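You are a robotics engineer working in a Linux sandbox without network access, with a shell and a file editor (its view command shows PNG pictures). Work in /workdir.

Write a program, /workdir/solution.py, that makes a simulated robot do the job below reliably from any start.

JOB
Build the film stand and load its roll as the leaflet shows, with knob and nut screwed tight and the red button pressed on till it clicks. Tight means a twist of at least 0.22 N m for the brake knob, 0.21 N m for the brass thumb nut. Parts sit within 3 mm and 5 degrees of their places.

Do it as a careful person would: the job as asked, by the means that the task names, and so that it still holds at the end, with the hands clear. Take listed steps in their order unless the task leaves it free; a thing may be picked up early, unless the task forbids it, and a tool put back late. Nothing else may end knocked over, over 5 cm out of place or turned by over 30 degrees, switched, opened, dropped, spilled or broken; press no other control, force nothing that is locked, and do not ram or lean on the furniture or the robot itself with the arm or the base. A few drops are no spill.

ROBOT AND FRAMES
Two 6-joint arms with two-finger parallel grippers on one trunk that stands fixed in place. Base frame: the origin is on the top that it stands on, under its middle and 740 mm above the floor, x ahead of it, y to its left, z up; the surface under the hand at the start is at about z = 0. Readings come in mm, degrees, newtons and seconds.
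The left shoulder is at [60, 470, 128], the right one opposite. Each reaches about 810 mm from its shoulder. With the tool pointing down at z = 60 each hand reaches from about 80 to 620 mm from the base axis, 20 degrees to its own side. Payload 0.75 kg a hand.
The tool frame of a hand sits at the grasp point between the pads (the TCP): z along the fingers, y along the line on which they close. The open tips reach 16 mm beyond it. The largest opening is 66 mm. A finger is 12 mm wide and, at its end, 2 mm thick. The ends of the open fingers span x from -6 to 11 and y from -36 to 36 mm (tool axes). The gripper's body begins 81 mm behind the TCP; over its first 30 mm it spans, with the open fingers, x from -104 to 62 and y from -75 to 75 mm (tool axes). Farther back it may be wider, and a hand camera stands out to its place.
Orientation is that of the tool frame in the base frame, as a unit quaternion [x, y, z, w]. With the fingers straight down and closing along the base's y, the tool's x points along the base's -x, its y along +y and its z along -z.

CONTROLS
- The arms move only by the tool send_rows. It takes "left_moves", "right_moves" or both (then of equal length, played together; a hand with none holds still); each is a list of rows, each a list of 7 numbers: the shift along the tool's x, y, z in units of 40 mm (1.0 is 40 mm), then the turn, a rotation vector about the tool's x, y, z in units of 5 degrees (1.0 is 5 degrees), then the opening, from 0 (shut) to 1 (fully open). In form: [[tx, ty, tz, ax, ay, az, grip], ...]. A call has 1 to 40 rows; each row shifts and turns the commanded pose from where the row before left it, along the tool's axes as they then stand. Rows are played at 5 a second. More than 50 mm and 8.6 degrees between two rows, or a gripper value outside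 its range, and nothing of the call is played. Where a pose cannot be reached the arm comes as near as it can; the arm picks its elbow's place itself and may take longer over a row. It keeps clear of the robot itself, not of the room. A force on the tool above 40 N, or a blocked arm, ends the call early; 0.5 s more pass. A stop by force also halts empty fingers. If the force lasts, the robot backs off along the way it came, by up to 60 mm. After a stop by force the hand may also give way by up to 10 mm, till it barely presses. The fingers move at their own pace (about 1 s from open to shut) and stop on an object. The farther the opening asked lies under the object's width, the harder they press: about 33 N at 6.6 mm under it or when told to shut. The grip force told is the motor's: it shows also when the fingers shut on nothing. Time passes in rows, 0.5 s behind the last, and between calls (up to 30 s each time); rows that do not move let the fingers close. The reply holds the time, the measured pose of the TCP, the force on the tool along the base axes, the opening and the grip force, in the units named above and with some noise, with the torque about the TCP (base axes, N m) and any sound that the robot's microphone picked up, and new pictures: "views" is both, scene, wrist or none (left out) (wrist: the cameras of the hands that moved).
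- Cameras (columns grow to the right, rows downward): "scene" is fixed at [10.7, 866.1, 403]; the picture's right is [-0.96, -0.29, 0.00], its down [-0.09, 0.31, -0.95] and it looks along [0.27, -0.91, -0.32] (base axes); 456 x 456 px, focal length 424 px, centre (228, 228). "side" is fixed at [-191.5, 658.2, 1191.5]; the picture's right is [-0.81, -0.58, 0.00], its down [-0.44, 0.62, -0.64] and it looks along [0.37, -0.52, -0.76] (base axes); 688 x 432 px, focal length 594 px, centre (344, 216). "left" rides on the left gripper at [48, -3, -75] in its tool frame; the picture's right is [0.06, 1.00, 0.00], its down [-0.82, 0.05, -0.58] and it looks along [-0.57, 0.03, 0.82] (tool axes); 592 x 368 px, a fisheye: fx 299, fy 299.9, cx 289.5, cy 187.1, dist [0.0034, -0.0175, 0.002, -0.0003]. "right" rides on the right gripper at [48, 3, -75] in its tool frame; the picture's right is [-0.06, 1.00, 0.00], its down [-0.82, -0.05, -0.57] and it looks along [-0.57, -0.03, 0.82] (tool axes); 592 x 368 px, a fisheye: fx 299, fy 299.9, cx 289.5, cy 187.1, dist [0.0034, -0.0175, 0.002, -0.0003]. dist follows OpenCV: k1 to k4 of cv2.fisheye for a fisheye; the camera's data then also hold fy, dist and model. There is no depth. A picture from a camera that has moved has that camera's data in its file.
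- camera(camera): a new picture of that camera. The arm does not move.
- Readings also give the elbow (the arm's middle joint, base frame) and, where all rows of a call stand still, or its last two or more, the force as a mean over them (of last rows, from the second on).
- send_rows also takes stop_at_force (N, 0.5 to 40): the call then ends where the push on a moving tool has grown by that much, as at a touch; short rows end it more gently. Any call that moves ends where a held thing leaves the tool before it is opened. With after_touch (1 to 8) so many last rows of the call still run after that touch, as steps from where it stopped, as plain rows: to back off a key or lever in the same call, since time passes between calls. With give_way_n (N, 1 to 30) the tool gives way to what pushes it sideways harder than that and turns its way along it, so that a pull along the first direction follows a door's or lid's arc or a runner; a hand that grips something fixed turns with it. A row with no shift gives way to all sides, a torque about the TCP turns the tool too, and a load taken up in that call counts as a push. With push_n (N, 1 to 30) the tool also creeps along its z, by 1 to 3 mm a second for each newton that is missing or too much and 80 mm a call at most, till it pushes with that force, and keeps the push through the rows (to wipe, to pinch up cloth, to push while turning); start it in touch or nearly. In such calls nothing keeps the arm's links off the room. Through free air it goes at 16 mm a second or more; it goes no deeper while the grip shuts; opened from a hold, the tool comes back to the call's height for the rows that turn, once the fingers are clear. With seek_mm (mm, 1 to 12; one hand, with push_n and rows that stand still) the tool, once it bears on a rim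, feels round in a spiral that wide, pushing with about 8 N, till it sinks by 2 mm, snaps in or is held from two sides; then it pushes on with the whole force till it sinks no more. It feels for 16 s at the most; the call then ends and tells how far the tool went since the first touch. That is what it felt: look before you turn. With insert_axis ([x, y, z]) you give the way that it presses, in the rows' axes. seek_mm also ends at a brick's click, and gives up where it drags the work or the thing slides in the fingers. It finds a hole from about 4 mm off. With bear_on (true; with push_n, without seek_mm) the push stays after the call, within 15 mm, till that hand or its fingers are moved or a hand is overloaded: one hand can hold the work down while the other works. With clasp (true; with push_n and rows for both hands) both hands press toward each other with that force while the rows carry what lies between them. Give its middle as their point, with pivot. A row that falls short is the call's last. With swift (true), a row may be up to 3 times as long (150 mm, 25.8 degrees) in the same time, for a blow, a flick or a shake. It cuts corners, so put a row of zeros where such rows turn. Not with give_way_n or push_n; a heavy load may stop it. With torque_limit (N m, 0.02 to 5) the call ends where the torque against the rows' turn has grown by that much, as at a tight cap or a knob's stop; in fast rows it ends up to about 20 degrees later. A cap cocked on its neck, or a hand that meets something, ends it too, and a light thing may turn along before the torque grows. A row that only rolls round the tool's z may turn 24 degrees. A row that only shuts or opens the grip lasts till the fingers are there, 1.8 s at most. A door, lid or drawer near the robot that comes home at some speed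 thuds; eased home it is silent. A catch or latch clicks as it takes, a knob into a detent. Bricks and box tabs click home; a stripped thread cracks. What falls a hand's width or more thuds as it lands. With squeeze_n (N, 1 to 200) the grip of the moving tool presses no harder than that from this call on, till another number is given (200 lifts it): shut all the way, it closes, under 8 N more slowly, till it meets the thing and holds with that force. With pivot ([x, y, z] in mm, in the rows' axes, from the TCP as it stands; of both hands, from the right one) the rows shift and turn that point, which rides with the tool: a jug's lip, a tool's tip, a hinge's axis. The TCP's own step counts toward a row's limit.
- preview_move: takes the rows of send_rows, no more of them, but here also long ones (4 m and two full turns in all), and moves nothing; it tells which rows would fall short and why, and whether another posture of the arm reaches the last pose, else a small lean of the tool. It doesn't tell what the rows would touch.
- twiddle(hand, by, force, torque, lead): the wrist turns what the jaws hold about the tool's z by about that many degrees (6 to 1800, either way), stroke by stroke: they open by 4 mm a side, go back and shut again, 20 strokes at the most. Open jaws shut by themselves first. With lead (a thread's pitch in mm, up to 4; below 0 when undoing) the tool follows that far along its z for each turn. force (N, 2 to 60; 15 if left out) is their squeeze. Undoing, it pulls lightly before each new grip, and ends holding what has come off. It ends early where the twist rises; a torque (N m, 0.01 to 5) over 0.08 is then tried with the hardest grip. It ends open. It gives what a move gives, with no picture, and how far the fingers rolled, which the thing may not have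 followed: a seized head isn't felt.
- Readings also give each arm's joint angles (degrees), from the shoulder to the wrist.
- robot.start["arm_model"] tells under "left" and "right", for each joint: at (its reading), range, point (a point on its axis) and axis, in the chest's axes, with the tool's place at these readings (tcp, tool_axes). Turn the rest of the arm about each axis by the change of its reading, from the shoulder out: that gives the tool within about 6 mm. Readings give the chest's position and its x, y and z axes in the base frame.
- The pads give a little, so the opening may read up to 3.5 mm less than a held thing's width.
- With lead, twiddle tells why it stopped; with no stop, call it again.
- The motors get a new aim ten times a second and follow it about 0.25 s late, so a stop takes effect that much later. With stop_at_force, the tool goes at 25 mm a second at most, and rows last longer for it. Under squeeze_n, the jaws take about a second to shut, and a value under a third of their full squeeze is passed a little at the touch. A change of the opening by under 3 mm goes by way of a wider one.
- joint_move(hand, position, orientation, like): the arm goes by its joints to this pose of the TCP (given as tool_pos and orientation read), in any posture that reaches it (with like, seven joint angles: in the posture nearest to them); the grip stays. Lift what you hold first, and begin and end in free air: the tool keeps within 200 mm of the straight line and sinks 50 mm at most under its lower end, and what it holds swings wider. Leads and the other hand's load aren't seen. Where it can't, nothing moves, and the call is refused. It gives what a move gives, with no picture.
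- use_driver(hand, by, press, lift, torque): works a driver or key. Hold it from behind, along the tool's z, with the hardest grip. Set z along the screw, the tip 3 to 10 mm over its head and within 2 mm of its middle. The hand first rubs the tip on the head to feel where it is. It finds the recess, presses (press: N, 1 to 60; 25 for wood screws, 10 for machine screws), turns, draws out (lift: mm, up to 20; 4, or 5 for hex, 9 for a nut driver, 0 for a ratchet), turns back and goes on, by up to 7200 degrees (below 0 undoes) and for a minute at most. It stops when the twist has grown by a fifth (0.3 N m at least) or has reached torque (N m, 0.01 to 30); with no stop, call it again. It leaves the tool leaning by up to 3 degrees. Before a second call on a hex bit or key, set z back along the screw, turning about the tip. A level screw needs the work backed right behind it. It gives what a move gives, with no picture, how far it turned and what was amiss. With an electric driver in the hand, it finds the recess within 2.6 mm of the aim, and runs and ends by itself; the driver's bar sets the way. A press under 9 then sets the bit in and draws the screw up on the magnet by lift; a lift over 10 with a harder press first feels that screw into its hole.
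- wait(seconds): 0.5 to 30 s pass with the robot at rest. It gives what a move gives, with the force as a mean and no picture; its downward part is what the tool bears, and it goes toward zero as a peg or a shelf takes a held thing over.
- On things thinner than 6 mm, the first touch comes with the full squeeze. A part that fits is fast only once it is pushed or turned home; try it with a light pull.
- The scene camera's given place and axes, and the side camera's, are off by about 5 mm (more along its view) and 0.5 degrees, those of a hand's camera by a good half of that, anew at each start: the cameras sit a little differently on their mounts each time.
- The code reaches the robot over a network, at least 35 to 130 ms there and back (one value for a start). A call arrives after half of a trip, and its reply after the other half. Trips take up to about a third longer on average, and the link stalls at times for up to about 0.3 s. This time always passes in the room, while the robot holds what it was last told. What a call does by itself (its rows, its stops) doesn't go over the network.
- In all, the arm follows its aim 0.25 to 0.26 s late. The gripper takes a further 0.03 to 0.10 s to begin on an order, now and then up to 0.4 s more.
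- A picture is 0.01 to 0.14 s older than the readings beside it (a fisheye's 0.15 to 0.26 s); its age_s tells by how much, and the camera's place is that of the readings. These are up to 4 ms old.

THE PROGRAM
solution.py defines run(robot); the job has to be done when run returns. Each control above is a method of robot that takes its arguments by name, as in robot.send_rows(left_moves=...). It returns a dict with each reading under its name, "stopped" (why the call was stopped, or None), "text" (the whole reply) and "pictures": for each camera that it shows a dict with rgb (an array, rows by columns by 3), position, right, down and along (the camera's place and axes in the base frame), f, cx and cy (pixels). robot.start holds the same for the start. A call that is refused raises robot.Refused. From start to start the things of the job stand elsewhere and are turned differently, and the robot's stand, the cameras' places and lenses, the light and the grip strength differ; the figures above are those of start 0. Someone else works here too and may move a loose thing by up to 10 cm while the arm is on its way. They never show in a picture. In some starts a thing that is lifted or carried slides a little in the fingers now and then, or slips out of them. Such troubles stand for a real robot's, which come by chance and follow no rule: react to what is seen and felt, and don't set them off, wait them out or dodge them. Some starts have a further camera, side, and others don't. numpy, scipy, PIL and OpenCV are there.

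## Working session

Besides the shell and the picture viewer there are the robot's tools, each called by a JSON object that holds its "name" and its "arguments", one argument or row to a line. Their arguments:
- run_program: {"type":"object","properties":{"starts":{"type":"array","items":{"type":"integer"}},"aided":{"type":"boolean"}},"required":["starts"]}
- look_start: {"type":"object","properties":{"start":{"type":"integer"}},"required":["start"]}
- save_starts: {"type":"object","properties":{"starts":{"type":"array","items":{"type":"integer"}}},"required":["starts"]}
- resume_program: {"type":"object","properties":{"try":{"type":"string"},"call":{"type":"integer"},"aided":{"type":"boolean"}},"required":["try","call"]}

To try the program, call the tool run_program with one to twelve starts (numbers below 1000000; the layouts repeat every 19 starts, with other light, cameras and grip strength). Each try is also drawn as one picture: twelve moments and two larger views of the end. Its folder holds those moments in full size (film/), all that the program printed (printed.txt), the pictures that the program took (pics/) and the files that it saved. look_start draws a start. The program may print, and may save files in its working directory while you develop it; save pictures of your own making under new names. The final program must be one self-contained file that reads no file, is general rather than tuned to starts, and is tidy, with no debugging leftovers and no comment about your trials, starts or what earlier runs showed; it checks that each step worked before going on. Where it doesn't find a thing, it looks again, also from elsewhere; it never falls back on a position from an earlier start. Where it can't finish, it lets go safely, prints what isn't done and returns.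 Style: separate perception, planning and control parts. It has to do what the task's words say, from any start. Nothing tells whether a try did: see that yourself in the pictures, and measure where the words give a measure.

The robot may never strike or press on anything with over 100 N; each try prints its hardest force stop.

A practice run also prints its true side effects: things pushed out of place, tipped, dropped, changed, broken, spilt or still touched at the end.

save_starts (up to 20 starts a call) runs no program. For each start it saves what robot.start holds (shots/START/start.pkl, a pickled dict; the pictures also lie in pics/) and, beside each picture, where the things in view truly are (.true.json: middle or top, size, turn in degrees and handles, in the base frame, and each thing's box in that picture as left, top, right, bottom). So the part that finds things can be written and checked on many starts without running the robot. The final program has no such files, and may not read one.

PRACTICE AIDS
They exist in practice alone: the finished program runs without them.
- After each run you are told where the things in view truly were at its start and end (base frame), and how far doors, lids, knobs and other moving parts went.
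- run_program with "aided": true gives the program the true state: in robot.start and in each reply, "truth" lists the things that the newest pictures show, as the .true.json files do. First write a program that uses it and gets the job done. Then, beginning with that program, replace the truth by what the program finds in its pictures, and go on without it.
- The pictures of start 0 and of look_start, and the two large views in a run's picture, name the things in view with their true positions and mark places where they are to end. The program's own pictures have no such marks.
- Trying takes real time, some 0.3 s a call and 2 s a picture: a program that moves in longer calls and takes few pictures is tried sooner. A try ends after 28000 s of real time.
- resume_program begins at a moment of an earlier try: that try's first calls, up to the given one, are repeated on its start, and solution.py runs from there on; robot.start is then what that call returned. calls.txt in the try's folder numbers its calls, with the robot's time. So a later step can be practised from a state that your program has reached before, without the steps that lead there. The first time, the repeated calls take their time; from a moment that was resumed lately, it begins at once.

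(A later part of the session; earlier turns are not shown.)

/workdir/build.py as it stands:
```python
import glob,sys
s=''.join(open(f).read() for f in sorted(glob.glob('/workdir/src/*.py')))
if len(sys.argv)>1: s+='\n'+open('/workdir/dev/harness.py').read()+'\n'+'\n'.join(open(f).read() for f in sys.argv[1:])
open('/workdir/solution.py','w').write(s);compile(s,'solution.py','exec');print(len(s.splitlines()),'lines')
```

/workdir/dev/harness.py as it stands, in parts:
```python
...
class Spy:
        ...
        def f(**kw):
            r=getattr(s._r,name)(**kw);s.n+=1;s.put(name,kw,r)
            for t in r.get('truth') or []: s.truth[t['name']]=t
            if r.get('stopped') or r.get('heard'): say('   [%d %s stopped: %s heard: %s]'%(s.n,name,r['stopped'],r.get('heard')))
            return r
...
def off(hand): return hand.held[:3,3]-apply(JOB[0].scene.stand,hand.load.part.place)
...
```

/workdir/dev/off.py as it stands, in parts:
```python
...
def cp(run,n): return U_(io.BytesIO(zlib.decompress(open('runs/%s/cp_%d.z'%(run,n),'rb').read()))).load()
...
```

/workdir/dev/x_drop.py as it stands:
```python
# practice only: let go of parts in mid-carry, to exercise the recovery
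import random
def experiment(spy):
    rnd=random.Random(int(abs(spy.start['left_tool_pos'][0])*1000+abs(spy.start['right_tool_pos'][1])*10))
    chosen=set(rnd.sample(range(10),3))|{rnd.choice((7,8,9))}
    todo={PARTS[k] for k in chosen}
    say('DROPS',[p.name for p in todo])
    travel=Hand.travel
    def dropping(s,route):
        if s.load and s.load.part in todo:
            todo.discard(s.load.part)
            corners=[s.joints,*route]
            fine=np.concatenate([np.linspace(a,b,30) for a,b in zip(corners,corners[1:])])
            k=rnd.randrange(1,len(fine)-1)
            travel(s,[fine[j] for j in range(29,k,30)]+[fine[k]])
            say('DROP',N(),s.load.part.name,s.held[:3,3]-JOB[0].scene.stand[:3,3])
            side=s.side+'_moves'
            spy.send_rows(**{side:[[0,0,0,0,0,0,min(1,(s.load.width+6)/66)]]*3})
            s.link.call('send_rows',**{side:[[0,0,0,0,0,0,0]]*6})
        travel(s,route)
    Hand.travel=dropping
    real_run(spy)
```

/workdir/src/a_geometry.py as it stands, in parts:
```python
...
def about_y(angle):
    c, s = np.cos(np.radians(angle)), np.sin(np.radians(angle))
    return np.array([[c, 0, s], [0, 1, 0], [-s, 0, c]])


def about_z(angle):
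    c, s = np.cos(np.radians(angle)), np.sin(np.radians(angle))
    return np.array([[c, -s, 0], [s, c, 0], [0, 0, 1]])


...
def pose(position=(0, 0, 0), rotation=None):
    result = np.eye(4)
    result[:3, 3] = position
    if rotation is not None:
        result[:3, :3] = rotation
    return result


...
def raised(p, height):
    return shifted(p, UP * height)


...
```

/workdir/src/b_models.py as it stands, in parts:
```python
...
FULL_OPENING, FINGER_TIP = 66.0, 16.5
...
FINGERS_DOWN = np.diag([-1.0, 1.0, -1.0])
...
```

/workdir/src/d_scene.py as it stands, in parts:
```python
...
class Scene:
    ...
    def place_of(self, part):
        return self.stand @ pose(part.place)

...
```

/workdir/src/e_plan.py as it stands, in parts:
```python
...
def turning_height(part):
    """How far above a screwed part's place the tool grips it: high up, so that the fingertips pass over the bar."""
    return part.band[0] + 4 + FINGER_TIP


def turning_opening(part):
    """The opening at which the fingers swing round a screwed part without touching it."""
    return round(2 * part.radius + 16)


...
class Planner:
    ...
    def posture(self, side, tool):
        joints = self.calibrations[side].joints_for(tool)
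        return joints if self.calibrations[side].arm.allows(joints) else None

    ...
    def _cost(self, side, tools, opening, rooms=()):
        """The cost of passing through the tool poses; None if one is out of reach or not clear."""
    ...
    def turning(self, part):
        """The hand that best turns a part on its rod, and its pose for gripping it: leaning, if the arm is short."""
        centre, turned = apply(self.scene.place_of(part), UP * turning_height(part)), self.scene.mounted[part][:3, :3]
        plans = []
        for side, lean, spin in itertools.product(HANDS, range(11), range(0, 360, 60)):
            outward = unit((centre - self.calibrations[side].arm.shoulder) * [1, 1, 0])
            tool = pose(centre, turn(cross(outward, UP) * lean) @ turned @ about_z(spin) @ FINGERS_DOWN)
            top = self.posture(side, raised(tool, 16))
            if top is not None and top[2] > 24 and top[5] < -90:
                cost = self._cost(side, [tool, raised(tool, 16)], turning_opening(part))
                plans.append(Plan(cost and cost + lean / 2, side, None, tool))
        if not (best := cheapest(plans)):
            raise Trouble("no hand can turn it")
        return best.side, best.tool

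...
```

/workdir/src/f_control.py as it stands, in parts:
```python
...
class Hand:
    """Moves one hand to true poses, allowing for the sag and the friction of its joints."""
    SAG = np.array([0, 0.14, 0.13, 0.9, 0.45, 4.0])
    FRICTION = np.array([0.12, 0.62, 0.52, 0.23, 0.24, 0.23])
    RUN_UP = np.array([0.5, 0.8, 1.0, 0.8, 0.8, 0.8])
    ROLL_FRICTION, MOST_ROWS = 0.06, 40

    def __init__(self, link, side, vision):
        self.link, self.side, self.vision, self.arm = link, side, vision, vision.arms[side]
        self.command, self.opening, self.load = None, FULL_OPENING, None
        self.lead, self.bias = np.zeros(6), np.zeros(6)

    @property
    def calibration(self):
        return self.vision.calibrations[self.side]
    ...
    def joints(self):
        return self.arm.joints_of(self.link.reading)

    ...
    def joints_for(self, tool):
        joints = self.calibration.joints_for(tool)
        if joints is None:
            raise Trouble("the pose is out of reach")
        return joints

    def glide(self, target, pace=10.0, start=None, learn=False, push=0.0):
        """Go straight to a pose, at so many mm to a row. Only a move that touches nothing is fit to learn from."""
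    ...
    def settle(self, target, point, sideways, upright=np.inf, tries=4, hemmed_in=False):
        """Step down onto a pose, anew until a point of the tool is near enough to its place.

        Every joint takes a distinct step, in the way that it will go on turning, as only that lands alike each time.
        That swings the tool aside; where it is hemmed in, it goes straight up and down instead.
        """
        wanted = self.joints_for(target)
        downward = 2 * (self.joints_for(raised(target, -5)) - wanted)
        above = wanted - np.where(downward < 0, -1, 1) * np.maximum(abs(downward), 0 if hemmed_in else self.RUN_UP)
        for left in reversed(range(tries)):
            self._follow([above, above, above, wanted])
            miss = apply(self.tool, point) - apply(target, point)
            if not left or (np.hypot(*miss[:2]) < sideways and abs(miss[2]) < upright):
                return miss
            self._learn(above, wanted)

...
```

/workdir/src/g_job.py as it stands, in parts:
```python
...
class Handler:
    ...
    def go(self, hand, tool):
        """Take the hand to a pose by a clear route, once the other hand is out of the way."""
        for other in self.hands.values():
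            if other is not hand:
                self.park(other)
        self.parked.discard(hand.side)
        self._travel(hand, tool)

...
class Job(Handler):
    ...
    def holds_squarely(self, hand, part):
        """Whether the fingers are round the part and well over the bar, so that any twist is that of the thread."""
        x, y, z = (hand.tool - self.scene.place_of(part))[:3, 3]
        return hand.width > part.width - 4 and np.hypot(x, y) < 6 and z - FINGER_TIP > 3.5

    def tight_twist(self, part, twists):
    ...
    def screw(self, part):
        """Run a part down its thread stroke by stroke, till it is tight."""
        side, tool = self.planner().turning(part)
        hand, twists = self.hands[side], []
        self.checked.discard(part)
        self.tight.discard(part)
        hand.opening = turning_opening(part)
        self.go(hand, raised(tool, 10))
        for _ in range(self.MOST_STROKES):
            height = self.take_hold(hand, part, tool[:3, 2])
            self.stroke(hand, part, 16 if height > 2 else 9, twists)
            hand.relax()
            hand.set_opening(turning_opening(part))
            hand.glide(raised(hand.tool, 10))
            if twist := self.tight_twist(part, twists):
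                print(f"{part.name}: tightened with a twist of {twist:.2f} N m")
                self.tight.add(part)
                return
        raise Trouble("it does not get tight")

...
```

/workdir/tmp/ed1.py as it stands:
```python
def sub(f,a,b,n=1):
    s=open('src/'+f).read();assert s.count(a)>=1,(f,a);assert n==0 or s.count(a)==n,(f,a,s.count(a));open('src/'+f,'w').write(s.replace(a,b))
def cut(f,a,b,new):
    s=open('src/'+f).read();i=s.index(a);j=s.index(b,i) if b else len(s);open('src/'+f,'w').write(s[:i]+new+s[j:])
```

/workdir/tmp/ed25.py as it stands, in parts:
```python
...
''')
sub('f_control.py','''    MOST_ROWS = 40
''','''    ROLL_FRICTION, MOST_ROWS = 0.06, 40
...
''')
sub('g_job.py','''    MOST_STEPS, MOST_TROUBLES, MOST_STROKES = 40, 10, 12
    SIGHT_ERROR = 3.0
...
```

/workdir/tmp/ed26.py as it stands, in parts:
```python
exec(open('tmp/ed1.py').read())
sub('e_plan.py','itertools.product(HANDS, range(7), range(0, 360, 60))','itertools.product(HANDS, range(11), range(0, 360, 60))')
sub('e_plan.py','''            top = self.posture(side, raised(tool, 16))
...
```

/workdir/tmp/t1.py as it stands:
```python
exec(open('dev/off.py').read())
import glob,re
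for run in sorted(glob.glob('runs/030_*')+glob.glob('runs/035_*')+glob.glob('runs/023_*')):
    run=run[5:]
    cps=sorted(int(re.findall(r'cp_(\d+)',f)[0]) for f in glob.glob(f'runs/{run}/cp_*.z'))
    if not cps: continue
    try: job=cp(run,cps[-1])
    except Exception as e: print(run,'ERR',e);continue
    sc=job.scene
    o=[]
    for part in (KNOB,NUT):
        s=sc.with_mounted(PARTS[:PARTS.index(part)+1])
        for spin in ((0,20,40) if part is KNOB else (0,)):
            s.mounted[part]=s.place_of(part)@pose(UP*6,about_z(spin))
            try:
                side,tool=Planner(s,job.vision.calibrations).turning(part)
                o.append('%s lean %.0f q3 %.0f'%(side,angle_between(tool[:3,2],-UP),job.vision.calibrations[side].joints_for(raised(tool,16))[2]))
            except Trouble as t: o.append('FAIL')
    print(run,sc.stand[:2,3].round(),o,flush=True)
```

```bash
cd /workdir && cat > tmp/ed27.py <<'E'
exec(open('tmp/ed1.py').read())
sub('e_plan.py','''            top = self.posture(side, raised(tool, 16))
            if top is not None and top[2] > 24 and top[5] < -90:
                cost = self._cost(side, [tool, raised(tool, 16)], turning_opening(part))
''','''            joints = self.posture(side, tool)
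            if joints is not None and joints[2] > 34 and joints[5] < -90:
                cost = self._cost(side, [tool, raised(tool, 10)], turning_opening(part))
''')
sub('f_control.py','''        downward = 2 * (self.joints_for(raised(target, -5)) - wanted)
''','''        downward = 2 * (self.joints_for(raised(target, -5)) - wanted)
        downward *= min(1, self.LONGEST_RUN_UP / abs(downward).max())
''')
sub('f_control.py','''    ROLL_FRICTION, MOST_ROWS = 0.06, 40
''','''    LONGEST_RUN_UP, ROLL_FRICTION, MOST_ROWS = 3.0, 0.06, 40
''')
sub('g_job.py','''        """Whether the fingers are round the part and well over the bar, so that any twist is that of the thread."""
        x, y, z = (hand.tool - self.scene.place_of(part))[:3, 3]
        return hand.width > part.width - 4 and np.hypot(x, y) < 6 and z - FINGER_TIP > 3.5
''','''        """Whether the fingers are well round the part and clear of the bar, so that any twist is that of the thread."""
        x, y, z = (hand.tool - self.scene.place_of(part))[:3, 3]
        return hand.width > part.width - 4 and np.hypot(x, y) < 6 and FINGER_TIP + 3.5 < z < turning_height(part) + 4
''')
sub('g_job.py','''        self.go(hand, raised(tool, 10))
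        for _ in range(self.MOST_STROKES):
''','''        self.go(hand, raised(tool, 6))
        for _ in range(self.MOST_STROKES):
''')
sub('g_job.py','''            hand.glide(raised(hand.tool, 10))
            if twist :=''','''            hand.glide(raised(hand.tool, 6 + (tool - hand.tool)[2, 3]))
            if twist :=''')
E
python3 tmp/ed27.py && awk 'length>120 {print FILENAME": "FNR}' src/*.py; sed -i "s/joints_for(raised(tool,16))/joints_for(tool)/" tmp/t1.py; python3 tmp/t1.py | cut -c1-140
cat > tmp/t6.py <<'E'
exec(open('dev/off.py').read())
# how large is the run-up in ordinary postures
job=cp('038_start30',max(int(f.split('cp_')[1][:-2]) for f in glob.glob('runs/038_start30/cp_*')))
c=job.vision.calibrations['left']
for X in (303,353,403):
  for z,p in ((170,0),(170,24),(60,0),(60,40),(200,36)):
    t=pose((X,40,z),about_z(-50)@about_y(-p)@FINGERS_DOWN);w=c.joints_for(t)
    if w is not None: print(X,z,p,w.round(),2*(c.joints_for(raised(t,-5))-w))
E
python3 tmp/t6.py
```

```text
030_start24 [352.  -1.] ['left lean 0 q3 48', 'left lean 0 q3 48', 'left lean 0 q3 48', 'right lean 0 q3 52']
030_start27 [355.   1.] ['left lean 0 q3 48', 'left lean 0 q3 48', 'left lean 0 q3 48', 'right lean 0 q3 50']
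030_start28 [352.   4.] ['left lean 0 q3 51', 'left lean 0 q3 51', 'left lean 0 q3 51', 'right lean 0 q3 48']
030_start29 [355.  -1.] ['left lean 0 q3 46', 'left lean 0 q3 46', 'left lean 0 q3 46', 'right lean 0 q3 49']
030_start30 [309.  -2.] ['left lean 0 q3 58', 'left lean 0 q3 58', 'left lean 0 q3 58', 'right lean 0 q3 62']
030_start31 [404.  -4.] ['left lean 4 q3 34', 'left lean 4 q3 34', 'left lean 4 q3 34', 'right lean 1 q3 34']
030_start32 [405.   0.] ['left lean 2 q3 35', 'left lean 2 q3 35', 'left lean 2 q3 35', 'right lean 2 q3 35']
030_start33 [354.   1.] ['left lean 0 q3 48', 'left lean 0 q3 48', 'left lean 0 q3 48', 'right lean 0 q3 50']
030_start34 [352.   6.] ['left lean 0 q3 51', 'left lean 0 q3 51', 'left lean 0 q3 51', 'right lean 0 q3 49']
030_start35 [359.  -2.] ['left lean 0 q3 45', 'left lean 0 q3 45', 'left lean 0 q3 45', 'right lean 0 q3 49']
030_start36 [401.   3.] ['left lean 2 q3 35', 'left lean 2 q3 35', 'left lean 2 q3 34', 'right lean 3 q3 37']
030_start37 [412.  -6.] ['left lean 6 q3 35', 'left lean 6 q3 35', 'left lean 6 q3 35', 'right lean 3 q3 35']
035_start38 [405.   1.] ['left lean 3 q3 35', 'left lean 3 q3 36', 'left lean 3 q3 37', 'right lean 3 q3 36']
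035_start52 [354.   0.] ['left lean 0 q3 48', 'left lean 0 q3 48', 'left lean 0 q3 48', 'right lean 0 q3 50']
035_start55 [402.   4.] ['left lean 2 q3 35', 'left lean 2 q3 36', 'left lean 2 q3 35', 'right lean 3 q3 37']
035_start56 [412.  -6.] ['left lean 6 q3 35', 'left lean 6 q3 35', 'left lean 6 q3 36', 'right lean 2 q3 35']
303 170 0 [-61.  29.  61.   2.  94. -14.] [ 0.   -0.01  1.93  0.   -1.92  0.01]
303 170 24 [-63.  12.  89.   8.  59. -18.] [ 0.    0.39  1.41  0.13 -1.78 -0.23]
303 60 0 [-61.  32.  76.   2.  76. -14.] [ 0.    0.66  0.88 -0.   -1.53  0.  ]
303 60 40 [-64.  16. 114.  40.  18. -51.] [ 0.    1.23  0.52  4.28 -1.36 -4.42]
303 200 36 [-64.   5.  97.  13.  47. -23.] [ 0.    0.4   1.44  0.39 -1.8  -0.54]
353 170 0 [-56.  36.  49.   2.  99.  -9.] [ 0.   -0.27  2.39  0.   -2.12  0.01]
353 170 24 [-57.  17.  82.   5.  61. -11.] [ 0.    0.32  1.45  0.06 -1.78 -0.12]
353 60 0 [-56.  38.  67.   2.  80.  -9.] [ 0.    0.56  0.97 -0.   -1.53  0.  ]
353 60 40 [-58.  19. 108.  22.  18. -28.] [ 0.    1.15  0.51  2.35 -1.55 -2.41]
353 200 36 [-57.  10.  91.   8.  48. -14.] [ 0.    0.35  1.46  0.2  -1.8  -0.28]
403 170 0 [-52.  48.  27.   2. 110.  -5.] [ 0.   -1.69  5.18  0.   -3.49  0.01]
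403 170 24 [-52.  23.  73.   3.  64.  -5.] [ 0.    0.23  1.56  0.01 -1.79 -0.02]
403 60 0 [-52.  45.  53.   2.  86.  -5.] [ 0.    0.4   1.18 -0.   -1.59  0.  ]
403 60 40 [-52.  24. 101.   6.  20.  -8.] [ 0.    1.06  0.51  0.38 -1.56 -0.39]
403 200 36 [-52.  16.  83.   3.  50.  -6.] [ 0.    0.29  1.51  0.04 -1.8  -0.06]
```

```bash
cd /workdir && python3 build.py dev/x_drop.py
```

```text
2465 lines
```

{"name": "run_program", "arguments": {
  "starts": [208,202,190,193,196,199],
  "aided": true
}}

```text
start 208: the program ran to its end; ended at 1332 s after 728 calls; force stops 0; side effects: none; picture: runs/040_start208/film.png
truly, at the start (base frame, mm): brake disc middle [276.0, 337.0, 13.0], turned -22.0 degrees; lower core plug middle [520.0, 317.0, 24.0], turned 172.0 degrees; bundling film roll middle [430.0, -145.0, 52.0], turned 87.0 degrees; upper core plug middle [378.0, -346.0, 18.0], turned -113.0 degrees; collar middle [194.0, -73.0, 8.0], turned 164.0 degrees; guide roller middle [511.0, -155.0, 56.0], turned 41.0 degrees; bridge bar middle [260.0, 83.0, 17.0], turned 75.0 degrees; brake knob middle [372.0, 349.0, 18.0], turned -52.0 degrees; brass thumb nut middle [240.0, -176.0, 20.0], turned 175.0 degrees; film catch button middle [254.0, 180.0, 21.0], turned -110.0 degrees; film stand base middle [403.0, 0.0, 82.0], turned -90.0 degrees; film stand board middle [383.0, 0.0, 13.0], turned -90.0 degrees; film stand leaflet middle [643.0, 0.0, 133.0], turned -90.0 degrees
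truly, at the end (base frame, mm): brake disc middle [404.0, 40.0, 30.0], turned -102.0 degrees; lower core plug middle [404.0, 40.0, 45.0], turned 131.0 degrees; bundling film roll middle [403.0, 39.0, 82.0], turned 100.0 degrees; upper core plug middle [403.0, 40.0, 119.0], turned 41.0 degrees; collar middle [403.0, -40.0, 34.0], turned 134.0 degrees; guide roller middle [403.0, -40.0, 86.0], turned 65.0 degrees; bridge bar middle [402.0, -1.0, 137.0], turned 90.0 degrees; brake knob middle [403.0, 40.0, 153.0], turned 13.0 degrees; brass thumb nut middle [403.0, -40.0, 150.0], turned 153.0 degrees; film catch button middle [363.0, -75.0, 61.0], turned 127.0 degrees; folded teal t-shirt middle [270.0, 770.0, 31.0], turned -89.0 degrees; folded teal t-shirt middle [273.0, 774.0, 10.0], turned -91.0 degrees
brake disc: it has slipped out of the fingers
guide roller: it has slipped out of the fingers
guide roller: it does not show on its rod
brake knob: it has slipped out of the fingers
brake knob: it does not show on its rod
brake knob: tightened with a twist of 0.36 N m
brass thumb nut: tightened with a twist of 0.31 N m
red button: it has slipped out of the fingers
red button: it does not show on its rod
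The film stand is built and loaded.

start 202: the program ran to its end; ended at 1261 s after 524 calls; force stops 0; side effects: none; picture: runs/040_start202/film.png
truly, at the start (base frame, mm): brake disc middle [522.0, 327.0, 16.0], turned 120.0 degrees; lower core plug middle [478.0, 241.0, 24.0], turned 127.0 degrees; bundling film roll middle [489.0, -194.0, 52.0], turned 111.0 degrees; upper core plug middle [275.0, -149.0, 25.0], turned -20.0 degrees; collar middle [289.0, -326.0, 20.0], turned 97.0 degrees; guide roller middle [168.0, 27.0, 14.0], turned 88.0 degrees; bridge bar middle [137.0, -49.0, 5.0], turned 9.0 degrees; brake knob middle [351.0, 309.0, 23.0], turned 152.0 degrees; brass thumb nut middle [386.0, -329.0, 20.0], turned 65.0 degrees; film catch button middle [269.0, 296.0, 21.0], turned -62.0 degrees; film stand base middle [403.0, 0.0, 82.0], turned -90.0 degrees; film stand board middle [383.0, 0.0, 13.0], turned -90.0 degrees; film stand leaflet middle [647.0, 0.0, 133.0], turned -90.0 degrees
truly, at the end (base frame, mm): brake disc middle [403.0, 40.0, 30.0], turned 10.0 degrees; lower core plug middle [403.0, 40.0, 45.0], turned 114.0 degrees; bundling film roll middle [403.0, 40.0, 82.0], turned 123.0 degrees; upper core plug middle [403.0, 40.0, 119.0], turned -4.0 degrees; collar middle [403.0, -40.0, 34.0], turned 162.0 degrees; guide roller middle [403.0, -40.0, 86.0], turned -90.0 degrees; bridge bar middle [133.0, -45.0, 14.0], turned 23.0 degrees; brake knob middle [351.0, 309.0, 23.0], turned 152.0 degrees; brass thumb nut middle [386.0, -329.0, 20.0], turned 65.0 degrees; film catch button middle [269.0, 296.0, 21.0], turned -62.0 degrees
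brake disc: it has slipped out of the fingers
guide roller: it has slipped out of the fingers
guide roller: it does not show in the fingers
bridge bar: it has slipped out of the fingers
bridge bar: it does not show on its rod
bridge bar: it is not where it seemed to be
bridge bar: it is not where it seemed to be
bridge bar: it is not where it seemed to be
bridge bar: it is not where it seemed to be
bridge bar: there is no way to take it
bridge bar: there is no way to take it
bridge bar: it is not where it seemed to be
bridge bar: it is not where it seemed to be
bridge bar: it is not where it seemed to be
bridge bar: it is not where it seemed to be
bridge bar: it is not where it seemed to be
bridge bar: it is not where it seemed to be
Stopped: no way on was found with the bridge bar. Not done: bridge bar, brake knob, brass thumb nut, red button

start 190: the program ran to its end; ended at 4396 s after 917 calls; force stops 0; side effects: none; picture: runs/040_start190/film.png
truly, at the start (base frame, mm): brake disc middle [259.0, 97.0, 16.0], turned -36.0 degrees; lower core plug middle [469.0, 238.0, 24.0], turned -46.0 degrees; bundling film roll middle [513.0, -300.0, 52.0], turned 158.0 degrees; upper core plug middle [418.0, -349.0, 20.0], turned 176.0 degrees; collar middle [303.0, -213.0, 20.0], turned -107.0 degrees; guide roller middle [321.0, 328.0, 56.0], turned 98.0 degrees; bridge bar middle [156.0, -21.0, 5.0], turned -59.0 degrees; brake knob middle [445.0, 343.0, 13.0], turned -145.0 degrees; brass thumb nut middle [499.0, -150.0, 20.0], turned -167.0 degrees; film catch button middle [510.0, 322.0, 21.0], turned 16.0 degrees; film stand base middle [403.0, 0.0, 82.0], turned -90.0 degrees; film stand board middle [383.0, 0.0, 13.0], turned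 -90.0 degrees; film stand leaflet middle [643.0, 0.0, 133.0], turned -90.0 degrees
truly, at the end (base frame, mm): brake disc middle [402.0, 41.0, 30.0], turned -30.0 degrees; lower core plug middle [403.0, 41.0, 45.0], turned -60.0 degrees; bundling film roll middle [403.0, 41.0, 82.0], turned 38.0 degrees; upper core plug middle [403.0, 41.0, 119.0], turned -45.0 degrees; collar middle [403.0, -39.0, 34.0], turned -76.0 degrees; guide roller middle [403.0, -39.0, 86.0], turned 99.0 degrees; bridge bar middle [403.0, 1.0, 137.0], turned -89.0 degrees; brake knob middle [403.0, 41.0, 153.0], turned -40.0 degrees; brass thumb nut middle [362.0, -39.0, 34.0], turned -31.0 degrees; film catch button middle [510.0, 322.0, 21.0], turned 16.0 degrees; folded teal t-shirt middle [270.0, 770.0, 31.0], turned -89.0 degrees; folded teal t-shirt middle [273.0, 774.0, 10.0], turned -91.0 degrees
lower core plug: it has slipped out of the fingers
bridge bar: it has slipped out of the fingers
brake knob: tightened with a twist of 0.31 N m
brass thumb nut: it has slipped out of the fingers
brass thumb nut: it does not show on its rod
Stopped: no way on was found with the brass thumb nut. Not done: brass thumb nut, red button

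start 193: the program ran to its end; ended at 2493 s after 1152 calls; force stops 2, the hardest at 46 N; side effects: none; picture: runs/040_start193/film.png
truly, at the start (base frame, mm): brake disc middle [238.0, 55.0, 16.0], turned 147.0 degrees; lower core plug middle [496.0, 287.0, 20.0], turned 2.0 degrees; bundling film roll middle [263.0, -308.0, 52.0], turned -74.0 degrees; upper core plug middle [366.0, -172.0, 25.0], turned 99.0 degrees; collar middle [136.0, -102.0, 8.0], turned 2.0 degrees; guide roller middle [370.0, 210.0, 56.0], turned 121.0 degrees; bridge bar middle [144.0, -40.0, 12.0], turned 18.0 degrees; brake knob middle [219.0, 264.0, 23.0], turned -71.0 degrees; brass thumb nut middle [362.0, 137.0, 20.0], turned -173.0 degrees; film catch button middle [443.0, 55.0, 21.0], turned 36.0 degrees; film stand base middle [353.0, 0.0, 82.0], turned -90.0 degrees; film stand board middle [333.0, 0.0, 13.0], turned -90.0 degrees; film stand leaflet middle [593.0, 0.0, 133.0], turned -90.0 degrees
truly, at the end (base frame, mm): brake disc middle [332.0, 154.0, 35.0], turned -86.0 degrees; lower core plug middle [331.0, 154.0, 50.0], turned 55.0 degrees; bundling film roll middle [327.0, 153.0, 87.0], turned 11.0 degrees; upper core plug middle [324.0, 155.0, 124.0], turned -100.0 degrees; collar middle [411.0, 163.0, 47.0], turned 81.0 degrees; guide roller middle [406.0, 162.0, 98.0], turned -147.0 degrees; bridge bar middle [362.0, 159.0, 145.0], turned -174.0 degrees; brake knob middle [217.0, -1.0, 26.0], turned -10.0 degrees; brass thumb nut middle [258.0, 201.0, 20.0], turned -160.0 degrees; film catch button middle [452.0, 116.0, 20.0], turned 29.0 degrees; film stand base middle [367.0, 158.0, 90.0], turned 6.0 degrees; folded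 teal t-shirt middle [220.0, 770.0, 31.0], turned -89.0 degrees; folded teal t-shirt middle [223.0, 774.0, 10.0], turned -91.0 degrees
brake knob: it has slipped out of the fingers
brake knob: stopped in row 17 (left hand): the force on the tool passed its limit at 46 N (the readings are from after the stop); the commanded pose is now the measured one
brake knob: stopped in row 6 (left hand): the force on the tool passed its limit at 43 N (the readings are from after the stop); the commanded pose is now the measured one
brake knob: it is not where it seemed to be
brake knob: it is not where it seemed to be
brake knob: it does not show in the fingers
brake knob: it cannot be put on as it is held
brake knob: it does not go onto its rod
brake knob: it does not go onto its rod
brake knob: it does not go onto its rod
brake knob: it is not where it seemed to be
brake knob: it is not where it seemed to be
Stopped: no way on was found with the brake knob. Not done: brake knob, brass thumb nut, red button

start 196: the program ran to its end; ended at 1222 s after 668 calls; force stops 0; side effects: none; picture: runs/040_start196/film.png
truly, at the start (base frame, mm): brake disc middle [240.0, 273.0, 16.0], turned 66.0 degrees; lower core plug middle [430.0, 281.0, 24.0], turned -63.0 degrees; bundling film roll middle [143.0, -93.0, 52.0], turned -7.0 degrees; upper core plug middle [111.0, -327.0, 13.0], turned 154.0 degrees; collar middle [120.0, -219.0, 8.0], turned -151.0 degrees; guide roller middle [150.0, 276.0, 56.0], turned -14.0 degrees; bridge bar middle [126.0, 69.0, 16.0], turned -151.0 degrees; brake knob middle [301.0, 352.0, 11.0], turned -86.0 degrees; brass thumb nut middle [405.0, -96.0, 20.0], turned 155.0 degrees; film catch button middle [166.0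, 209.0, 21.0], turned 76.0 degrees; film stand base middle [303.0, 0.0, 82.0], turned -90.0 degrees; film stand board middle [283.0, 0.0, 13.0], turned -90.0 degrees; film stand leaflet middle [551.0, -14.0, 133.0], turned -90.0 degrees
truly, at the end (base frame, mm): brake disc middle [303.0, 40.0, 30.0], turned 29.0 degrees; lower core plug middle [303.0, 40.0, 45.0], turned -104.0 degrees; bundling film roll middle [302.0, 40.0, 82.0], turned 8.0 degrees; upper core plug middle [303.0, 40.0, 119.0], turned 46.0 degrees; collar middle [303.0, -40.0, 34.0], turned -77.0 degrees; guide roller middle [302.0, -39.0, 86.0], turned 24.0 degrees; bridge bar middle [302.0, 1.0, 137.0], turned -90.0 degrees; brake knob middle [303.0, 40.0, 153.0], turned -174.0 degrees; brass thumb nut middle [303.0, -40.0, 150.0], turned 179.0 degrees; film catch button middle [263.0, -75.0, 61.0], turned 92.0 degrees; folded teal t-shirt middle [170.0, 770.0, 31.0], turned -89.0 degrees; folded teal t-shirt middle [173.0, 774.0, 10.0], turned -91.0 degrees
upper core plug: it has slipped out of the fingers
upper core plug: it does not show on its rod
guide roller: it has slipped out of the fingers
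guide roller: it does not show on its rod
brake knob: tightened with a twist of 0.29 N m
brass thumb nut: it has slipped out of the fingers
brass thumb nut: it does not show on its rod
brass thumb nut: tightened with a twist of 0.34 N m
The film stand is built and loaded.

start 199: the program ran to its end; ended at 1462 s after 574 calls; force stops 0; side effects: none; picture: runs/040_start199/film.png
truly, at the start (base frame, mm): brake disc middle [220.0, 46.0, 16.0], turned -71.0 degrees; lower core plug middle [247.0, 342.0, 20.0], turned -128.0 degrees; bundling film roll middle [448.0, -247.0, 52.0], turned -77.0 degrees; upper core plug middle [361.0, -319.0, 25.0], turned 22.0 degrees; collar middle [442.0, -36.0, 20.0], turned 154.0 degrees; guide roller middle [141.0, 83.0, 44.0], turned 99.0 degrees; bridge bar middle [186.0, -98.0, 17.0], turned -17.0 degrees; brake knob middle [223.0, 244.0, 23.0], turned 99.0 degrees; brass thumb nut middle [205.0, -321.0, 20.0], turned -109.0 degrees; film catch button middle [273.0, 158.0, 21.0], turned -17.0 degrees; film stand base middle [353.0, 0.0, 82.0], turned -90.0 degrees; film stand board middle [333.0, 0.0, 13.0], turned -90.0 degrees; film stand leaflet middle [593.0, 0.0, 133.0], turned -90.0 degrees
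truly, at the end (base frame, mm): brake disc middle [354.0, 40.0, 30.0], turned -62.0 degrees; lower core plug middle [272.0, 83.0, 24.0], turned -143.0 degrees; bundling film roll middle [448.0, -247.0, 52.0], turned -77.0 degrees; upper core plug middle [361.0, -319.0, 25.0], turned 22.0 degrees; collar middle [353.0, -40.0, 34.0], turned 130.0 degrees; guide roller middle [141.0, 83.0, 44.0], turned 99.0 degrees; bridge bar middle [186.0, -98.0, 17.0], turned -17.0 degrees; brake knob middle [223.0, 244.0, 23.0], turned 99.0 degrees; brass thumb nut middle [205.0, -321.0, 20.0], turned -109.0 degrees; film catch button middle [273.0, 158.0, 21.0], turned -17.0 degrees; folded teal t-shirt middle [220.0, 770.0, 31.0], turned -89.0 degrees; folded teal t-shirt middle [223.0, 774.0, 10.0], turned -91.0 degrees
brake disc: it has slipped out of the fingers
lower core plug: it has slipped out of the fingers
lower core plug: it does not show on its rod
lower core plug: there is no way to take it
lower core plug: there is no way to take it
lower core plug: it is not where it seemed to be
lower core plug: it is not where it seemed to be
lower core plug: it is not where it seemed to be
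lower core plug: it is not where it seemed to be
lower core plug: it is not where it seemed to be
lower core plug: it is not where it seemed to be
lower core plug: it is not where it seemed to be
lower core plug: it is not where it seemed to be
lower core plug: it is not where it seemed to be
lower core plug: it is not where it seemed to be
Stopped: no way on was found with the lower core plug. Not done: lower core plug, film roll, upper core plug, guide roller, bridge bar, brake knob, brass thumb nut, red button
```

```bash
cd /workdir; for r in 202 199; do echo == $r; awk '/DROP /{n++} n>='$([ $r = 202 ] && echo 3 || echo 2) runs/040_start$r/trace.txt | cut -c1-150 | head -42; done
```

```text
== 202
DROP n253 bridge bar [-268.7  -45.4  140.1]
   [254 send_rows stopped: None heard: thud]
RECOVER n256 <run_path>.Trouble: it has slipped out of the fingers
CP 259 advance bridge bar t 551.0 cpu 85 02:03:11
   find_on_rod n261 None true ([133.0, -45.0, 14.0], 90, 23.0)
   find_on_rod n265 None true ([133.0, -45.0, 14.0], 90, 23.0)
   find_on_rod n268 None true ([133.0, -45.0, 14.0], 90, 23.0)
   find_on_rod n272 None true ([133.0, -45.0, 14.0], 90, 23.0)
RECOVER n272 <run_path>.Trouble: it does not show on its rod
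CP 275 advance bridge bar t 580.0 cpu 86 02:03:42
   find_parts n279 bridge bar [ 543.  -125.    13.9] t90
CP 279 advance bridge bar t 589.8 cpu 89 02:03:54
   find_parts n285 bridge bar MISSING
RECOVER n285 <run_path>.Trouble: it is not where it seemed to be
CP 288 advance bridge bar t 613.2 cpu 96 02:04:22
   find_parts n291 bridge bar MISSING
   find_parts n294 bridge bar MISSING
   find_parts n297 bridge bar [ 550.6 -142.1   13. ] t43
CP 297 advance bridge bar t 629.3 cpu 105 02:04:46
   find_parts n303 bridge bar MISSING
RECOVER n303 <run_path>.Trouble: it is not where it seemed to be
CP 306 advance bridge bar t 657.1 cpu 113 02:05:16
   find_parts n309 bridge bar MISSING
   find_parts n312 bridge bar MISSING
   find_parts n315 bridge bar MISSING
   find_parts n319 bridge bar [ 529.8 -122.1   33.3] t44
CP 319 advance bridge bar t 688.5 cpu 127 02:06:02
   find_parts n326 bridge bar MISSING
RECOVER n326 <run_path>.Trouble: it is not where it seemed to be
CP 329 advance bridge bar t 719.4 cpu 135 02:06:35
   find_parts n332 bridge bar MISSING
   find_parts n335 bridge bar MISSING
   find_parts n338 bridge bar [ 551.2 -129.9   12.2] t43
CP 338 advance bridge bar t 737.4 cpu 144 02:07:01
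   find_parts n344 bridge bar MISSING
RECOVER n344 <run_path>.Trouble: it is not where it seemed to be
CP 347 advance bridge bar t 765.4 cpu 152 02:07:33
   find_parts n350 bridge bar MISSING
   find_parts n353 bridge bar MISSING
   find_parts n356 bridge bar [122.3 -33.8  11.5] t45
CP 356 advance bridge bar t 783.1 cpu 161 02:07:59
   find_parts n363 bridge bar [133.2 -47.6  14.1] t90
== 199
DROP n92 lower core plug [ -2.2  41.1 166.9]
   [93 send_rows stopped: None heard: thud]
RECOVER n95 <run_path>.Trouble: it has slipped out of the fingers
CP 98 advance lower core plug t 219.4 cpu 56 01:56:05
   find_on_rod n100 None true ([272.0, 83.0, 24.0], 180, -143.0)
   find_on_rod n103 None true ([272.0, 83.0, 24.0], 180, -143.0)
   find_on_rod n106 None true ([272.0, 83.0, 24.0], 180, -143.0)
   find_on_rod n110 None true ([272.0, 83.0, 24.0], 180, -143.0)
RECOVER n110 <run_path>.Trouble: it does not show on its rod
CP 113 advance lower core plug t 243.9 cpu 59 01:56:36
   find_parts n117 lower core plug [270.5  86.9  23.4] t180
CP 117 advance lower core plug t 253.9 cpu 61 01:56:49
   find_parts n124 lower core plug [270.3  86.6  23.6] t180
   find_parts n132 lower core plug [270.2  86.7  23.8] t180
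   find_parts n140 lower core plug [270.3  86.4  23.7] t180
RECOVER n140 <run_path>.Trouble: there is no way to take it
CP 143 advance lower core plug t 329.4 cpu 79 01:58:11
   find_parts n147 lower core plug [270.4  86.8  23.5] t180
CP 147 advance lower core plug t 339.3 cpu 81 01:58:23
   find_parts n154 lower core plug [270.4  86.5  23.8] t180
   find_parts n162 lower core plug [270.2  86.5  23.9] t180
   find_parts n170 lower core plug [270.2  86.6  23.7] t180
RECOVER n170 <run_path>.Trouble: there is no way to take it
CP 173 advance lower core plug t 414.9 cpu 100 01:59:54
   find_parts n177 lower core plug MISSING
   find_parts n181 lower core plug MISSING
   find_parts n185 lower core plug MISSING
   find_parts n188 lower core plug MISSING
   find_parts n191 lower core plug MISSING
   find_parts n195 lower core plug MISSING
   find_parts n199 lower core plug [ 199.2 -111.4   23.7] t0
CP 199 advance lower core plug t 479.3 cpu 113 02:01:14
   plan left b-24 h21 c4.1 
   find_parts n202 lower core plug MISSING
   close_in n202 REPLAN lower core plug MISSING true ([272.0, 83.0, 24.0], 180, -143.0)
CP 202 advance lower core plug t 488.7 cpu 118 02:01:29
   find_parts n206 lower core plug MISSING
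   find_parts n209 lower core plug [274.6  79.3  33. ] t140
CP 209 advance lower core plug t 509.8 cpu 123 02:01:55
   find_parts n217 lower core plug MISSING
RECOVER n217 <run_path>.Trouble: it is not where it seemed to be
CP 220 advance lower core plug t 541.0 cpu 130 02:02:27
```

```bash
cd /workdir && echo == 190; awk '/DROP /{n++} n>=3' runs/040_start190/trace.txt | cut -c1-150 | head -30; echo == 193;  awk '/DROP /{n++} n>=1' runs/040_start193/trace.txt | cut -c1-190 | head -70; grep -h "DROP " runs/040_*/trace.txt
```

```text
== 190
DROP n353 brass thumb nut [ -2.3 -38.  162.4]
RECOVER n356 <run_path>.Trouble: it has slipped out of the fingers
CP 359 advance brass thumb nut t 689.2 cpu 73 02:08:54
   find_on_rod n361 None true ([362.0, -39.0, 34.0], 180, -31.0)
   find_on_rod n365 None true ([362.0, -39.0, 34.0], 180, -31.0)
   find_on_rod n369 None true ([362.0, -39.0, 34.0], 180, -31.0)
   find_on_rod n373 None true ([362.0, -39.0, 34.0], 180, -31.0)
RECOVER n373 <run_path>.Trouble: it does not show on its rod
CP 376 advance brass thumb nut t 723.8 cpu 75 02:09:30
   find_parts n380 brass thumb nut [364.  -38.9  33.8] t180
CP 380 advance brass thumb nut t 734.0 cpu 76 02:09:42
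   find_parts n386 brass thumb nut [363.8 -39.2  32.9] t0
   plan right b36 h14 c4.2 
   close_in n389 REPLAN brass thumb nut [364.  -39.1  34. ] t180 true ([362.0, -39.0, 34.0], 180, -31.0)
CP 389 advance brass thumb nut t 778.7 cpu 103 02:10:50
   find_parts n395 brass thumb nut [363.8 -39.2  32.8] t0
   plan left b-36 h20 c4.4 
   close_in n399 REPLAN brass thumb nut [364.2 -38.9  33.9] t180 true ([362.0, -39.0, 34.0], 180, -31.0)
CP 399 advance brass thumb nut t 834.1 cpu 136 02:12:14
   find_parts n406 brass thumb nut [363.9 -39.3  32.9] t0
   plan right b36 h14 c4.9 
   close_in n409 REPLAN brass thumb nut [364.  -39.   34.1] t180 true ([362.0, -39.0, 34.0], 180, -31.0)
CP 409 advance brass thumb nut t 887.9 cpu 167 02:13:29
   find_parts n415 brass thumb nut [364.  -39.2  32.8] t0
   plan left b-36 h20 c5.1 
   close_in n419 REPLAN brass thumb nut [364.3 -38.9  33.9] t180 true ([362.0, -39.0, 34.0], 180, -31.0)
CP 419 advance brass thumb nut t 938.8 cpu 196 02:14:40
   find_parts n426 brass thumb nut [363.9 -39.2  32.8] t0
   plan right b-60 h12 c5.5 
   close_in n429 REPLAN brass thumb nut [365.3 -40.   33.9] t180 true ([362.0, -39.0, 34.0], 180, -31.0)
== 193
DROP n219 brake knob [ -0.8  39.8 166.3]
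   [222 send_rows stopped: stopped in row 9 (left hand): the held thing left the tool; the commanded pose is now the measured one heard: None]
RECOVER n222 <run_path>.Trouble: it has slipped out of the fingers
CP 225 advance brake knob t 428.6 cpu 100 02:01:47
   find_parts n228 brake knob MISSING
   find_parts n231 brake knob MISSING
   find_parts n234 brake knob [391.   53.2  37.1] t0
CP 234 advance brake knob t 448.5 cpu 105 02:02:12
   plan left b-36 h12 c4.0 
   [235 send_rows stopped: stopped in row 17 (left hand): the force on the tool passed its limit at 46 N (the readings are from after the stop); the commanded pose is now the measured one he
RECOVER n235 <run_path>.Trouble: stopped in row 17 (left hand): the force on the tool passed its limit at 46 N (the readings are from after the stop); the commanded pose is now the measured 
CP 238 advance brake knob t 460.9 cpu 109 02:02:37
   plan left b-36 h12 c4.7 
   [239 send_rows stopped: stopped in row 6 (left hand): the force on the tool passed its limit at 43 N (the readings are from after the stop); the commanded pose is now the measured one hea
RECOVER n239 <run_path>.Trouble: stopped in row 6 (left hand): the force on the tool passed its limit at 43 N (the readings are from after the stop); the commanded pose is now the measured o
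CP 242 advance brake knob t 471.4 cpu 114 02:03:00
   plan left b36 h20 c4.7 
   find_parts n245 brake knob MISSING
   close_in n245 REPLAN brake knob MISSING true ([321.0, 154.0, 165.0], 5, -7.0)
CP 245 advance brake knob t 484.8 cpu 120 02:03:23
   find_parts n248 brake knob MISSING
   find_parts n251 brake knob MISSING
   find_parts n255 brake knob MISSING
   find_parts n259 brake knob MISSING
   find_parts n263 brake knob MISSING
   find_parts n267 brake knob MISSING
   find_parts n271 brake knob MISSING
   find_parts n274 brake knob MISSING
   find_parts n278 brake knob MISSING
   find_parts n281 brake knob [233.1   4.   22.9] t0
CP 281 advance brake knob t 578.8 cpu 137 02:05:18
   plan left b0 h11 c1.3 
   find_parts n284 brake knob MISSING
   close_in n284 REPLAN brake knob MISSING true ([321.0, 155.0, 165.0], 5, -124.0)
CP 284 advance brake knob t 584.4 cpu 138 02:05:27
   find_parts n287 brake knob MISSING
   find_parts n291 brake knob MISSING
   find_parts n295 brake knob MISSING
   find_parts n298 brake knob MISSING
   find_parts n302 brake knob [515.6 -90.4  11.2] t0
CP 302 advance brake knob t 626.8 cpu 146 02:06:14
   find_parts n308 brake knob MISSING
RECOVER n308 <run_path>.Trouble: it is not where it seemed to be
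CP 311 advance brake knob t 654.3 cpu 158 02:06:49
   find_parts n314 brake knob MISSING
   find_parts n317 brake knob MISSING
   find_parts n321 brake knob MISSING
   find_parts n325 brake knob MISSING
   find_parts n329 brake knob MISSING
   find_parts n333 brake knob MISSING
   find_parts n336 brake knob MISSING
   find_parts n340 brake knob MISSING
   find_parts n343 brake knob [229.6  -2.6  26.1] t35
CP 343 advance brake knob t 736.5 cpu 173 02:08:23
   plan right b-36 h16 c2.7 
   find_parts n347 brake knob MISSING
   close_in n347 REPLAN brake knob MISSING true ([321.0, 155.0, 165.0], 5, -124.0)
CP 347 advance brake knob t 751.1 cpu 177 02:08:39
   find_parts n351 brake knob MISSING
   find_parts n355 brake knob MISSING
   find_parts n359 brake knob MISSING
   find_parts n362 brake knob MISSING
   find_parts n366 brake knob MISSING
   find_parts n370 brake knob MISSING
   find_parts n374 brake knob MISSING
   find_parts n377 brake knob MISSING
   find_parts n381 brake knob MISSING
   find_parts n385 brake knob MISSING
   find_parts n389 brake knob MISSING
   find_parts n393 brake knob [515.6 -92.2  11.4] t0
DROP n90 lower core plug [ -0.5  39.9 165. ]
DROP n191 bridge bar [ -1.7  -0.3 164.2]
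DROP n353 brass thumb nut [ -2.3 -38.  162.4]
DROP n219 brake knob [ -0.8  39.8 166.3]
DROP n144 upper core plug [-190.8 -319.7   54.6]
DROP n211 guide roller [-128.4  238.8  162.5]
DROP n472 brass thumb nut [101.  -94.  112.1]
DROP n44 brake disc [ -0.4  39.9 165.7]
DROP n92 lower core plug [ -2.2  41.1 166.9]
DROP n44 brake disc [ -0.8  40.  167. ]
DROP n170 guide roller [ -0.1 -40.  160.4]
DROP n253 bridge bar [-268.7  -45.4  140.1]
DROP n44 brake disc [  1.3  41.3 167.7]
DROP n191 guide roller [  84.1 -130.3  129.3]
DROP n284 brake knob [ -6.2 279.8 129.5]
DROP n676 red button [-146.   184.5   47.6]
```

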